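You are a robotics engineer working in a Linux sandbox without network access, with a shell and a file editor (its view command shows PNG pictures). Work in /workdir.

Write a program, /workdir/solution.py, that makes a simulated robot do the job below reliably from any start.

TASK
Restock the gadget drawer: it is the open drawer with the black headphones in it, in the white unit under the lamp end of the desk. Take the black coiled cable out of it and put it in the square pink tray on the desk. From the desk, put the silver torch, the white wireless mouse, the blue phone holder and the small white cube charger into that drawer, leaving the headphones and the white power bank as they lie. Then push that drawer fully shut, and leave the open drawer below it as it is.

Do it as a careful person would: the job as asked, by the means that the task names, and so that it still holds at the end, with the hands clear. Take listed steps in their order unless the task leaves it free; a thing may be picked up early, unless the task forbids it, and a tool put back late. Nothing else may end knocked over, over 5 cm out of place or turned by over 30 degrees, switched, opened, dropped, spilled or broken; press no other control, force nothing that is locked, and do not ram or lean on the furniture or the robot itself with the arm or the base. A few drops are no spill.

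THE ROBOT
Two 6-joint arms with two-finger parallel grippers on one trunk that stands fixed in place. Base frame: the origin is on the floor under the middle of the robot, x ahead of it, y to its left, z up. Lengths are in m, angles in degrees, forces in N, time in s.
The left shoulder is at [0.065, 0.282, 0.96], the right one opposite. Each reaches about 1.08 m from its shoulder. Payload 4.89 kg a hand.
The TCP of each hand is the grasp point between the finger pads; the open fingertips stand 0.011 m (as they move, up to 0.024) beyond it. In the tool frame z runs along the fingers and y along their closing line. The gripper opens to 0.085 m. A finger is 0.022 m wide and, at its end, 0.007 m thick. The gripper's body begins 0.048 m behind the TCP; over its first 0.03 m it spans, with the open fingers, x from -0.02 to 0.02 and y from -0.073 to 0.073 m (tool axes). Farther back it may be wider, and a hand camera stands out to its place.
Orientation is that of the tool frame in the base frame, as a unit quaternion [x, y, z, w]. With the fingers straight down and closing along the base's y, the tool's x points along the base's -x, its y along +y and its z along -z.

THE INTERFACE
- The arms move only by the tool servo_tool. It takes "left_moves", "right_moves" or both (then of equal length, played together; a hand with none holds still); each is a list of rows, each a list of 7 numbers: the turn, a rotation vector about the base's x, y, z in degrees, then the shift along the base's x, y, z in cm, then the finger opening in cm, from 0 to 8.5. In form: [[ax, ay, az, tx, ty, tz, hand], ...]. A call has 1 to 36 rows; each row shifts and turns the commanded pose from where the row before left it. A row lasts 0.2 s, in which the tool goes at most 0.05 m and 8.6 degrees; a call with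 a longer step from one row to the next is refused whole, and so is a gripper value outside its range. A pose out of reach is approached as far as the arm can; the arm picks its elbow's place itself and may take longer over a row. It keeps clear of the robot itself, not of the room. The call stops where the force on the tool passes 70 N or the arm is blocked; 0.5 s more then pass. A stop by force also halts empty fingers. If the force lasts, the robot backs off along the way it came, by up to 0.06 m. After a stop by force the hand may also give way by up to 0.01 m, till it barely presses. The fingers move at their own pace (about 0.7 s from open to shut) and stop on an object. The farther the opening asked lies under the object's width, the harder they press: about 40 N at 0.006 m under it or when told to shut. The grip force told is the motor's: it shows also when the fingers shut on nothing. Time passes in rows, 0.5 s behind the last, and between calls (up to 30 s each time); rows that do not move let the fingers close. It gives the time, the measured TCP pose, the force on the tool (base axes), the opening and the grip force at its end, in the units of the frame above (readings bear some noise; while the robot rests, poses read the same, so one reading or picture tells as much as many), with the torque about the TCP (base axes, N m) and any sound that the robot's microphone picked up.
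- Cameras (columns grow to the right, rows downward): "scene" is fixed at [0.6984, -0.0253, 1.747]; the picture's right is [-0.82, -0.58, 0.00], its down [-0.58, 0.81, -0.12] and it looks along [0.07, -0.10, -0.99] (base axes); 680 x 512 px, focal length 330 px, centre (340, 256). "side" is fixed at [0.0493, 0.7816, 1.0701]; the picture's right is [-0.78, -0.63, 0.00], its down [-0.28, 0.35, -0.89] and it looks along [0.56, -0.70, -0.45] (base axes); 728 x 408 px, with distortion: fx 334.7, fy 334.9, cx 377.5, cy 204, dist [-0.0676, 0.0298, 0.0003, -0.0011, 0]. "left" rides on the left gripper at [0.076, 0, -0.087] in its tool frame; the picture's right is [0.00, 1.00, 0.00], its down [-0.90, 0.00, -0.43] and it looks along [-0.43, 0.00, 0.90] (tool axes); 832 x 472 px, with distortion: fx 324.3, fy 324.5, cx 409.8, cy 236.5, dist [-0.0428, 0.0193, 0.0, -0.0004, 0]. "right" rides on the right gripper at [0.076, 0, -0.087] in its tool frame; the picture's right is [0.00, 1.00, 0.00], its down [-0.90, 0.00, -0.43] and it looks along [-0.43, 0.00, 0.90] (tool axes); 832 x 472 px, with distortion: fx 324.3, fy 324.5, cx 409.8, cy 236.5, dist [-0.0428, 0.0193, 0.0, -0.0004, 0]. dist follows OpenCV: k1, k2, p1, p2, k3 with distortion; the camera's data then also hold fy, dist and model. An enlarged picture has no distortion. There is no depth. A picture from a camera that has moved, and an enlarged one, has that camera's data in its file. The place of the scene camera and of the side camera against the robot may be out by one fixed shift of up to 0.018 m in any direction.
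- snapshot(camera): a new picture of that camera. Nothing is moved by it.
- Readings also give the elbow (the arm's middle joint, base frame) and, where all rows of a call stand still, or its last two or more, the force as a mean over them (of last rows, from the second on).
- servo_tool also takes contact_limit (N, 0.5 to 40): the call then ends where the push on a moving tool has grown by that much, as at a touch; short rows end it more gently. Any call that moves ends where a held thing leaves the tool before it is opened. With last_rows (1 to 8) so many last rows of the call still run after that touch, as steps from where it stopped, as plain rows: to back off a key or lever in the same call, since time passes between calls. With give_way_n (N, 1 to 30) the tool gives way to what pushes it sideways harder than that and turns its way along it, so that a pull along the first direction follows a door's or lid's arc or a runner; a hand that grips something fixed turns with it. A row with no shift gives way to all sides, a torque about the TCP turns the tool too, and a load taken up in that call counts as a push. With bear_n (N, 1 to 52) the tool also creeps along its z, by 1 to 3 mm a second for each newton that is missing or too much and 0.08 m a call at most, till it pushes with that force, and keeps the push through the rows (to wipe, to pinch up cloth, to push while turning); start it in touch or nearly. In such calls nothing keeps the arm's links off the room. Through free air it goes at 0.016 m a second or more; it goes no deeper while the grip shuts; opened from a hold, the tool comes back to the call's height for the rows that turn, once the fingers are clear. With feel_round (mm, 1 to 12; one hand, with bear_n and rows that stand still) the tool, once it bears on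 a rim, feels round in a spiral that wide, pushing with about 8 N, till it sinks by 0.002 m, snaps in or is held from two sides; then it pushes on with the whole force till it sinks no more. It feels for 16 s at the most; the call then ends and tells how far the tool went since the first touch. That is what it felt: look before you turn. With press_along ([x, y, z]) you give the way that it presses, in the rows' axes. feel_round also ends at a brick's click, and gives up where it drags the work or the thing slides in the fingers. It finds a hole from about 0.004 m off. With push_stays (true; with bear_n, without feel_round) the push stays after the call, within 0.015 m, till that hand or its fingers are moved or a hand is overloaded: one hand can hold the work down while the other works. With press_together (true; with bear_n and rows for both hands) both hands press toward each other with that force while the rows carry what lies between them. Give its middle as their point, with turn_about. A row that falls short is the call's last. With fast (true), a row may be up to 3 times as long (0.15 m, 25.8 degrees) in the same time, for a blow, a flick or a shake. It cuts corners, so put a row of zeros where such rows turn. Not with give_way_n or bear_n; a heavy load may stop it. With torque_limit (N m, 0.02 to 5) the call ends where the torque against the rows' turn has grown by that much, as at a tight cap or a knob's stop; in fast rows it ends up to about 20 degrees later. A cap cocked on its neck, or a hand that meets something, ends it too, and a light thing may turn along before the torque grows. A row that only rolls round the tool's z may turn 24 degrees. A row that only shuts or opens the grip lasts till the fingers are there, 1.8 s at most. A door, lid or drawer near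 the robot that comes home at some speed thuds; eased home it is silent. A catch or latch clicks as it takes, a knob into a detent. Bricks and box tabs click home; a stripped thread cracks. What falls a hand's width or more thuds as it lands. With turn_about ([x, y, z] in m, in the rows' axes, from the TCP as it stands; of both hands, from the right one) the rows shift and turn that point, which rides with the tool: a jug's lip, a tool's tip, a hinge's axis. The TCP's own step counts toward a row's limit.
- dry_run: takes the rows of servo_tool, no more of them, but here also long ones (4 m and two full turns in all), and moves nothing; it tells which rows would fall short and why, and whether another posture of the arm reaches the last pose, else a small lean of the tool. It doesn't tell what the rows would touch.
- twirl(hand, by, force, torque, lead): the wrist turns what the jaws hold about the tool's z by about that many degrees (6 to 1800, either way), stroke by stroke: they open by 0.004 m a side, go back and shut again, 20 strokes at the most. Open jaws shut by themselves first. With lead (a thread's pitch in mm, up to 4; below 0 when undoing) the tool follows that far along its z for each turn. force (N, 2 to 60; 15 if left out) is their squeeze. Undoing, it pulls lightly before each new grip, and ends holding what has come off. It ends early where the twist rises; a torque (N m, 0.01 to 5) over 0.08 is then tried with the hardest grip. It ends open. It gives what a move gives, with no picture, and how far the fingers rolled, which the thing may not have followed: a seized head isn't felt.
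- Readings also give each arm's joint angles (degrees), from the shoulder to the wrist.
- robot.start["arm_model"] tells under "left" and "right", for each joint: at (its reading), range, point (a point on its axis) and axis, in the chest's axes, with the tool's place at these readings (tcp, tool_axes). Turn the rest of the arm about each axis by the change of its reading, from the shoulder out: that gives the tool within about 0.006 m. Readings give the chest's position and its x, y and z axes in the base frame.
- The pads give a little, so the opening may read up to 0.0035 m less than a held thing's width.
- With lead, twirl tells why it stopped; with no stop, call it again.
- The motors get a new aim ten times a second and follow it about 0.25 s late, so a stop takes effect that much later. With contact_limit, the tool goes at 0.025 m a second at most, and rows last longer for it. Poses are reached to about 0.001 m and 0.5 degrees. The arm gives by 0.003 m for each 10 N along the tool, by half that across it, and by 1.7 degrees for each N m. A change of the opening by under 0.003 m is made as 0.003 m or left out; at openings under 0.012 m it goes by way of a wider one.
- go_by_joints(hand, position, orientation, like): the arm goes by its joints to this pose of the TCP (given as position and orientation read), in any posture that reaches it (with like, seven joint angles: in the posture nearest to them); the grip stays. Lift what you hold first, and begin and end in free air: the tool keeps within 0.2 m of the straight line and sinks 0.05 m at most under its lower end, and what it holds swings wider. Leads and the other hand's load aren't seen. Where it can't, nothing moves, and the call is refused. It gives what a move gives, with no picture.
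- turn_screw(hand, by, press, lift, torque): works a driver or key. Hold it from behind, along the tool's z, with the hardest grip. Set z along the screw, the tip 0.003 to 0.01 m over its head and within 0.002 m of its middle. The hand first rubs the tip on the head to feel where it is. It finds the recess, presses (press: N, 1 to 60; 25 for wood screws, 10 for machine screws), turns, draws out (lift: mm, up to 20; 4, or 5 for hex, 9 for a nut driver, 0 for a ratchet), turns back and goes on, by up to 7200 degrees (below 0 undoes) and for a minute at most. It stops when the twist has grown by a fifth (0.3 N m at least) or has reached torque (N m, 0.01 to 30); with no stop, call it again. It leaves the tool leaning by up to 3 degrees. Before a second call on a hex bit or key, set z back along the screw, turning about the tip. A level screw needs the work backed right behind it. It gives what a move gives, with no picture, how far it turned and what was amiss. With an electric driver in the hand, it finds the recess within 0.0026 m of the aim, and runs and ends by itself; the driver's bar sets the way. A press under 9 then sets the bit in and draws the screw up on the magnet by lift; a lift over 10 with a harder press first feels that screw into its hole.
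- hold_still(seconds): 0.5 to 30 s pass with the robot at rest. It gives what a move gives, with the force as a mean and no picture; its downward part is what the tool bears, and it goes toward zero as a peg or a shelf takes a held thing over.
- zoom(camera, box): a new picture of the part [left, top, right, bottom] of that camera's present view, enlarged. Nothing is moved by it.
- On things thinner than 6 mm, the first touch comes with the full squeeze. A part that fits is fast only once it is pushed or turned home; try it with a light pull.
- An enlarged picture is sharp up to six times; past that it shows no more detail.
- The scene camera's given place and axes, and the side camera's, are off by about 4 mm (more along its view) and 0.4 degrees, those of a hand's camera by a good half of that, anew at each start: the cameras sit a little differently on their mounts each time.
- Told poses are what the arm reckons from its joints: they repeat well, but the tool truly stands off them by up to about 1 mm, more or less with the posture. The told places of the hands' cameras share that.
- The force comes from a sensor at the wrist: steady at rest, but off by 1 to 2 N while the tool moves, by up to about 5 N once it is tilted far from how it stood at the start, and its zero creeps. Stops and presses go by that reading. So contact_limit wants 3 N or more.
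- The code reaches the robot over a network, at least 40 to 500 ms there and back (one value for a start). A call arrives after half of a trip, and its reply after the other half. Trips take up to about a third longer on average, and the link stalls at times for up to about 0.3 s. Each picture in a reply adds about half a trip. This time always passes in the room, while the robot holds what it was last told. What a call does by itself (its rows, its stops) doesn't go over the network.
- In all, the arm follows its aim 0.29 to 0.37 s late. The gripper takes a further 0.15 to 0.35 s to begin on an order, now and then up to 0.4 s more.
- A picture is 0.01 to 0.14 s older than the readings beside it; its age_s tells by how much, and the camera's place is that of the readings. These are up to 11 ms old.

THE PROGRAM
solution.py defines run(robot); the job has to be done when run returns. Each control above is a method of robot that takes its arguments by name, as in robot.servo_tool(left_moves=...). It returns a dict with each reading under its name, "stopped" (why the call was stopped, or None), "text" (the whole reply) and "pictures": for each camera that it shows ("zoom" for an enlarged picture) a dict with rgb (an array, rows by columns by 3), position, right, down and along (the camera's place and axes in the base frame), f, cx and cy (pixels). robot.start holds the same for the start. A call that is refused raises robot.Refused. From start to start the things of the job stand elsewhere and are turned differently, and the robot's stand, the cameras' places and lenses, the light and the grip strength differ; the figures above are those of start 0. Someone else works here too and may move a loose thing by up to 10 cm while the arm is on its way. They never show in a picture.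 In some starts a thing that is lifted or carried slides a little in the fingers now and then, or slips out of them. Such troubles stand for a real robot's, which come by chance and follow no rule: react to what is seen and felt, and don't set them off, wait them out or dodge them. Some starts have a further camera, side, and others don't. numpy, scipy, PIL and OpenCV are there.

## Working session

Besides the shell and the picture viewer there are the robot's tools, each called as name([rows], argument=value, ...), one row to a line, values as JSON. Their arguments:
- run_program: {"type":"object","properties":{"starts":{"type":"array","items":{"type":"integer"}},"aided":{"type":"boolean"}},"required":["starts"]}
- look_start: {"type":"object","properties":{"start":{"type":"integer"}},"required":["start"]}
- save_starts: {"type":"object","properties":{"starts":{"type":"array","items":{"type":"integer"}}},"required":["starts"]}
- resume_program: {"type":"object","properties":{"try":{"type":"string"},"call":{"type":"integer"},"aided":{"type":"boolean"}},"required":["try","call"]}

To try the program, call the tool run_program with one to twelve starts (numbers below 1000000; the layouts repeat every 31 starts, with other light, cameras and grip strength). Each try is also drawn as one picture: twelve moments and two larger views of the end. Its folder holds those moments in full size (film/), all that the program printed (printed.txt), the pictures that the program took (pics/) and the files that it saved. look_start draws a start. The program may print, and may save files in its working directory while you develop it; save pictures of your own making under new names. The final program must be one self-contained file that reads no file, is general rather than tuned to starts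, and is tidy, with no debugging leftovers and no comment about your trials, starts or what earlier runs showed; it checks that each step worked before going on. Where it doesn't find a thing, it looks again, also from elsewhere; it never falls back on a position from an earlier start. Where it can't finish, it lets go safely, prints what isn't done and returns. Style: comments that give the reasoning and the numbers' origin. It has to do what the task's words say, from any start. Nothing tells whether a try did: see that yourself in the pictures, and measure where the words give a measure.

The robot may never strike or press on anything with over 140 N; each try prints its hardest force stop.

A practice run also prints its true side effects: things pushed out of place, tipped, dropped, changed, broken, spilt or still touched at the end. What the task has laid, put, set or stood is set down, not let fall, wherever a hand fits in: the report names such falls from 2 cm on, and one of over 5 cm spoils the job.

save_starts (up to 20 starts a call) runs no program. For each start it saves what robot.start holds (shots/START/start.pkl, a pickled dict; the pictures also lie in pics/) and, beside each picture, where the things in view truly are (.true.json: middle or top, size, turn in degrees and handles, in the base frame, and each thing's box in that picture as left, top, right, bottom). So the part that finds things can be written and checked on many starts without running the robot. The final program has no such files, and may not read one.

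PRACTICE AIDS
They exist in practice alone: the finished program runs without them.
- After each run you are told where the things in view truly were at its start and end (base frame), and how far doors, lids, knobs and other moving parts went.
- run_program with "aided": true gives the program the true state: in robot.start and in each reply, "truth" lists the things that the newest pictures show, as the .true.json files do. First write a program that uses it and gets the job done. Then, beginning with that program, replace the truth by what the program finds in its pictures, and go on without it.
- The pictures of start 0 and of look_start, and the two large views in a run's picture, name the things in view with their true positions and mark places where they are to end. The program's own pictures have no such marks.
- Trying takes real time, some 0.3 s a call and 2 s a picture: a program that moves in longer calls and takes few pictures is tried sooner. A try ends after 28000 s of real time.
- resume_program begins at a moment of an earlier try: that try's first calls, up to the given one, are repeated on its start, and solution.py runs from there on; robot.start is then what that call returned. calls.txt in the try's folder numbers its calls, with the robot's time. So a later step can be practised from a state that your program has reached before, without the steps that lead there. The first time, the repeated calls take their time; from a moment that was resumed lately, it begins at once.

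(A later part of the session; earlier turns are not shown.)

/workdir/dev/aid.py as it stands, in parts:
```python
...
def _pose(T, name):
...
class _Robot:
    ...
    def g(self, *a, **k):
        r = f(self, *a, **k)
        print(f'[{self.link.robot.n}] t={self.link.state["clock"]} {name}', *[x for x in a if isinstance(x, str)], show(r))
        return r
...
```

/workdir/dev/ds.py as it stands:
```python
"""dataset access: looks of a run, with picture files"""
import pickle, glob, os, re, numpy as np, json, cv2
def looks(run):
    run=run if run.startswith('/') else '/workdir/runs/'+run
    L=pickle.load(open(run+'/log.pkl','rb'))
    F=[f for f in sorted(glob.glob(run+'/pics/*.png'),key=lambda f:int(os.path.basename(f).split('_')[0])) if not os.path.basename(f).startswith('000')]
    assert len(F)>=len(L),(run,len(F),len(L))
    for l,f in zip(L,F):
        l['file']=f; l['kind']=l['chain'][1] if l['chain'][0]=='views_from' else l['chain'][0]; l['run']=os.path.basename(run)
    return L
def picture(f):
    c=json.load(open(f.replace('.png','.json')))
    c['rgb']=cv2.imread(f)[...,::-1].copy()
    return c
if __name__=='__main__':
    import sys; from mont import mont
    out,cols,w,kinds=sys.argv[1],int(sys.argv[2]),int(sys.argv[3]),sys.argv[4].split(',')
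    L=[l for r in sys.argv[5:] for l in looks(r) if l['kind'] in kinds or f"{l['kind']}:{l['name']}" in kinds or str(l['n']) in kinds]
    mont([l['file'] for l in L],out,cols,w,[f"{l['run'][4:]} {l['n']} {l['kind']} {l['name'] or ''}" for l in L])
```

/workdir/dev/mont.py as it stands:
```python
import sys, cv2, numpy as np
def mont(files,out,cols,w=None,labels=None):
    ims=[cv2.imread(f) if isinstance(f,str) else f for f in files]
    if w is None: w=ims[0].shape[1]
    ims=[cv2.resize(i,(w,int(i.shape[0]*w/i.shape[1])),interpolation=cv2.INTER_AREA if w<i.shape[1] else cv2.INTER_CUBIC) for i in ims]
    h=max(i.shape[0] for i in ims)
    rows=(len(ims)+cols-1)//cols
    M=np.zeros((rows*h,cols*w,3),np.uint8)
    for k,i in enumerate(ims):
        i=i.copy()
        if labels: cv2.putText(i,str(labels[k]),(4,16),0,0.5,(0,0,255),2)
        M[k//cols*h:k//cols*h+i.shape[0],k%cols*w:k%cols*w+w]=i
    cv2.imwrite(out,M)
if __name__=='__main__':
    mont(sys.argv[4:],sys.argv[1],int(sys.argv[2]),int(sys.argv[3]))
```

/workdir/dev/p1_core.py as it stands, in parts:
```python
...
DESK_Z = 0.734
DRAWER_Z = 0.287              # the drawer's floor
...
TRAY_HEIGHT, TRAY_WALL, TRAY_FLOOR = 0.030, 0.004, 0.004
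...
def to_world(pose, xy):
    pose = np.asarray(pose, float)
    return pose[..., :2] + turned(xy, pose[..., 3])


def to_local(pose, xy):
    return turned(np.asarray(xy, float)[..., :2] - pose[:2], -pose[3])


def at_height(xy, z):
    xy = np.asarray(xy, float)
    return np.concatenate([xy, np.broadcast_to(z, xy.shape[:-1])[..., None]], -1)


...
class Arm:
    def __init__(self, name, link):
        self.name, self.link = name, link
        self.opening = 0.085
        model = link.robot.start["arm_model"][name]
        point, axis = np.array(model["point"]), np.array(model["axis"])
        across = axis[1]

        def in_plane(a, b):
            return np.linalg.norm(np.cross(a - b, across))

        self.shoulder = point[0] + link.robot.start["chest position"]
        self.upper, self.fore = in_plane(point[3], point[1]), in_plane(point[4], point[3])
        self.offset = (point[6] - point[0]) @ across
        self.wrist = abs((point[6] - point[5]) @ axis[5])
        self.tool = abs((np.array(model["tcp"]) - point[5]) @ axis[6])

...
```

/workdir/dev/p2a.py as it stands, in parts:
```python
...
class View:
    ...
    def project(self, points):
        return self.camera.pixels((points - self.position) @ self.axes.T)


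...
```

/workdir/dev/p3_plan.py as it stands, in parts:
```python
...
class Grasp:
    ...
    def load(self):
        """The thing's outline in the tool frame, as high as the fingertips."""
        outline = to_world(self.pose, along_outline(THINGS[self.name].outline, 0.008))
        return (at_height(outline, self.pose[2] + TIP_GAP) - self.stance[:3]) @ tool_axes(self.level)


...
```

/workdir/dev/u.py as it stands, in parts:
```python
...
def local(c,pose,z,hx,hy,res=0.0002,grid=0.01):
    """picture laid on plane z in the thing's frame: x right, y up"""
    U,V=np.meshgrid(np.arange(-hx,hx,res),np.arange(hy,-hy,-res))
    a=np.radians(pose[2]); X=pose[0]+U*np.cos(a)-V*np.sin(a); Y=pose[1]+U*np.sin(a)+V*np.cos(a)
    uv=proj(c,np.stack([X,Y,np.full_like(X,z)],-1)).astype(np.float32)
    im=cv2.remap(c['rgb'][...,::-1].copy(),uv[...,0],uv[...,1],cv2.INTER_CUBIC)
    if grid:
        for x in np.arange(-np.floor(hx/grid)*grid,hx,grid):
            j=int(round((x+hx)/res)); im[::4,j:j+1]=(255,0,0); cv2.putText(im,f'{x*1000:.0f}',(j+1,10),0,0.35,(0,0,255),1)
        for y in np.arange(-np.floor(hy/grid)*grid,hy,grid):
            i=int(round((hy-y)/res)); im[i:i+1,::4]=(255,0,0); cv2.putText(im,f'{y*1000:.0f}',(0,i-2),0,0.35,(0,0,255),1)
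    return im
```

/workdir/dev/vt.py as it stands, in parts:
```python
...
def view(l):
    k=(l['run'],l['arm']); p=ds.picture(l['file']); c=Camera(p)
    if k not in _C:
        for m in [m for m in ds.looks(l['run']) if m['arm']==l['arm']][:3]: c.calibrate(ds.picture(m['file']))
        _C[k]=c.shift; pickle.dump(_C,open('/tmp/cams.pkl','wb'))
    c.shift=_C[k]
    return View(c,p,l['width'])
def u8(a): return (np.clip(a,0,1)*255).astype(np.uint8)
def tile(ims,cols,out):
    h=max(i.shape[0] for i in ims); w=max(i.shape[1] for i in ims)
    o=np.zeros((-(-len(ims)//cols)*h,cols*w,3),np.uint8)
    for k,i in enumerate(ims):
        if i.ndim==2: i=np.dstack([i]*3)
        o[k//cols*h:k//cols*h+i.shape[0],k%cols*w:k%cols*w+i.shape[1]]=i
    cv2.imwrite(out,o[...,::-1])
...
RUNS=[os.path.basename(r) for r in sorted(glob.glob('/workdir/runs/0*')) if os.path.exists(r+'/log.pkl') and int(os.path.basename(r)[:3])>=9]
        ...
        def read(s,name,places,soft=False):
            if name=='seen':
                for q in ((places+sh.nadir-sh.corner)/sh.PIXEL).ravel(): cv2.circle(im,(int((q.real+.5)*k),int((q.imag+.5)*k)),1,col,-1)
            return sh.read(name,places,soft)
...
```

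View /workdir/v/a.png

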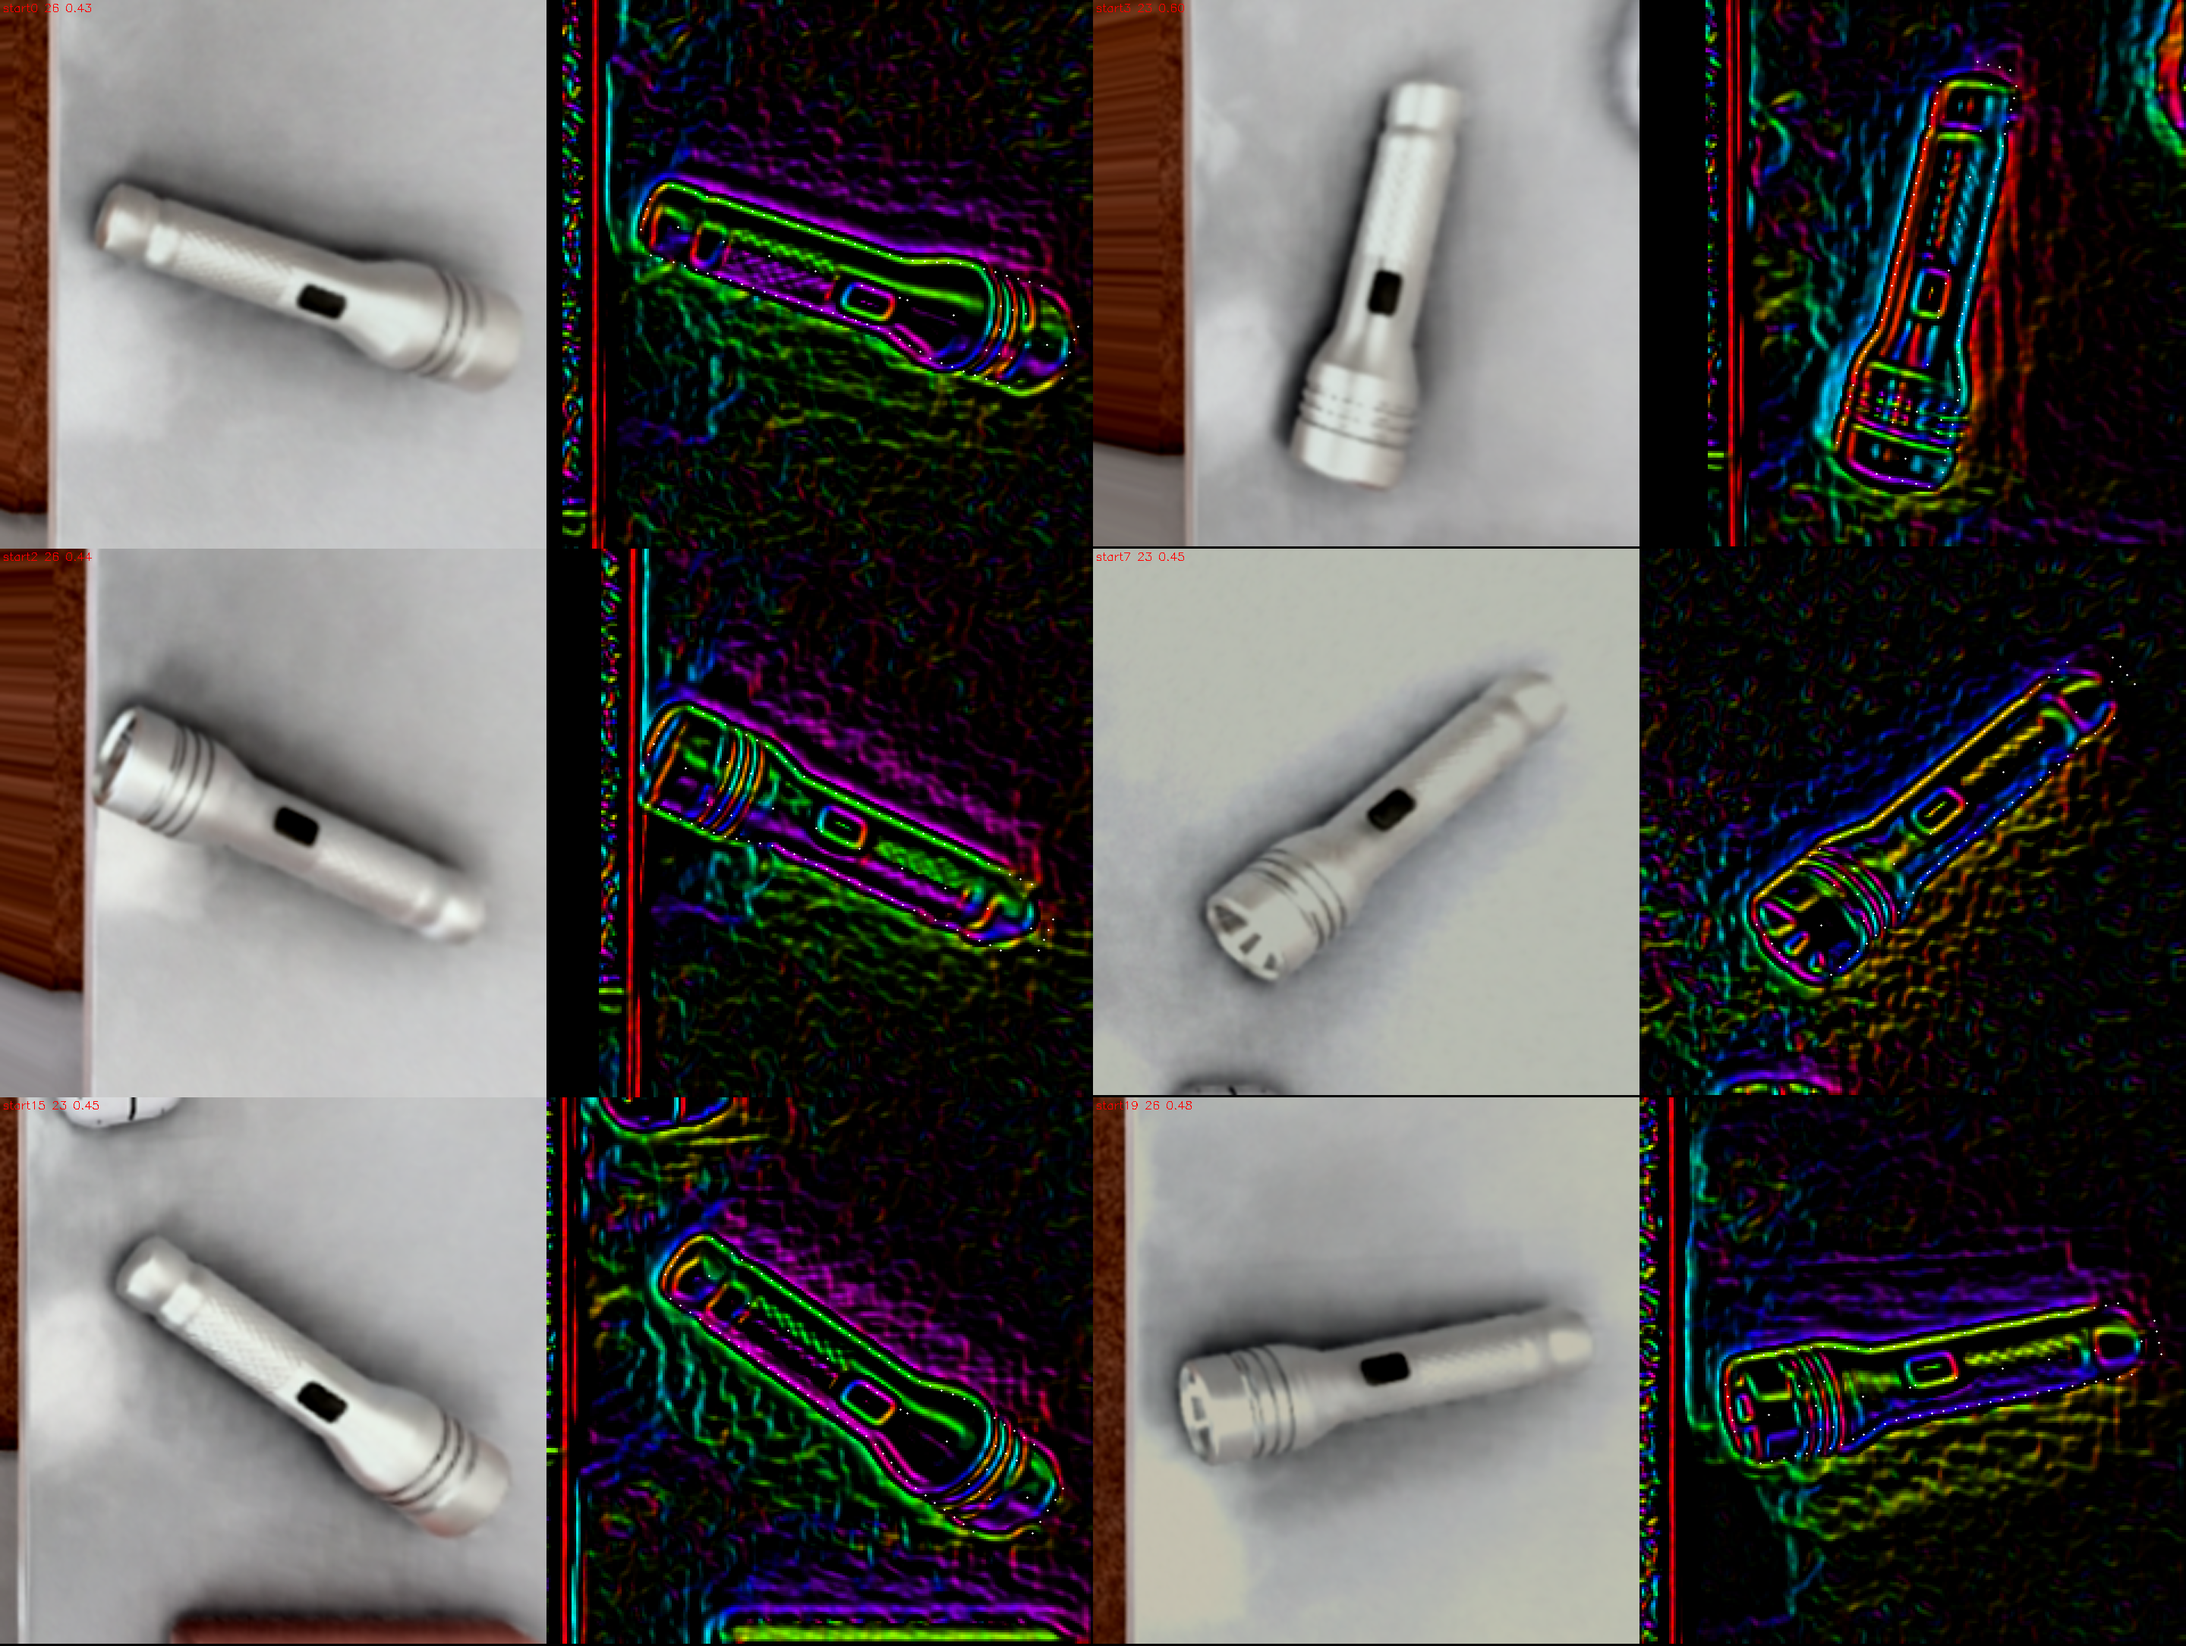

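```bash
cd /workdir/dev; cat > t3.py <<'E'
exec(open('vt.py').read())
# mean brightness (normalised by local mean) of a thing in its own frame, at a chosen height, split by the side the camera is on
name=sys.argv[1]; z=float(sys.argv[2]); hx,hy=float(sys.argv[3]),float(sys.argv[4]); res=.00025*float(sys.argv[5])
U,V=np.meshgrid(np.arange(-hx,hx,res),np.arange(hy,-hy,-res)); acc={}
for run in RUNS:
    for l in ds.looks(run):
        p=_pose(l['truth'],name)
        if p is None or l['n']>200 or l['kind']=='lay' and l['name']==name or min(abs(p[2]-s) for s in(DESK_Z,DRAWER_Z,DESK_Z+TRAY_FLOOR))>.001: continue
        c=np.array(ds.json.load(open(l['file'].replace('png','json')))['position']); d=to_local(p,c)/(c[2]-p[2])
        if np.hypot(*d)>.8 or c[2]-p[2]>.4: continue
        key='top' if np.hypot(*d)<.25 else ('+x','+y','-x','-y')[int(np.round(np.arctan2(d[1],d[0])/np.pi*2))%4]
        v=view(l); uv=v.project(at_height(to_world(p,np.dstack([U,V])),p[2]+z)); g=cv2.remap(v.rgb,uv,None,1).mean(2); m=cv2.remap(v.unhidden,uv,None,0)
        if m.mean()<.9: continue
        a=acc.setdefault(key,[0,0,[]]); a[0]+=g/np.median(g[m>0])*m; a[1]+=m; a[2].append(d)
ims=[]
for k,(s,n,d) in sorted(acc.items()):
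    im=np.dstack([u8((s/np.maximum(n,1)-1)*float(sys.argv[6])+.55)]*3)
    for x in np.arange(-np.floor(hx/.01)*.01,hx,.01): j=int(round((x+hx)/res)); im[::5,j]=(255,0,0); cv2.putText(im,f'{x*1000:.0f}',(j+1,10),0,.35,(255,0,0))
    for y in np.arange(-np.floor(hy/.01)*.01,hy,.01): i=min(int(round((hy-y)/res)),len(im)-1); im[i,::5]=(255,0,0); cv2.putText(im,f'{y*1000:.0f}',(0,i-2),0,.35,(255,0,0))
    cv2.putText(im,f'{k} n={len(d)} {np.mean(d,0).round(2)}',(30,len(im)-8),0,.6,(0,0,255),2); ims.append(im)
tile(ims,int(sys.argv[7]),sys.argv[8])
E
python3 t3.py torch .022 .11 .04 1 2 2 ../v/a.png & python3 t3.py charger .013 .04 .035 .6 3 3 ../v/b.png; wait
```

```text
(no output)
```

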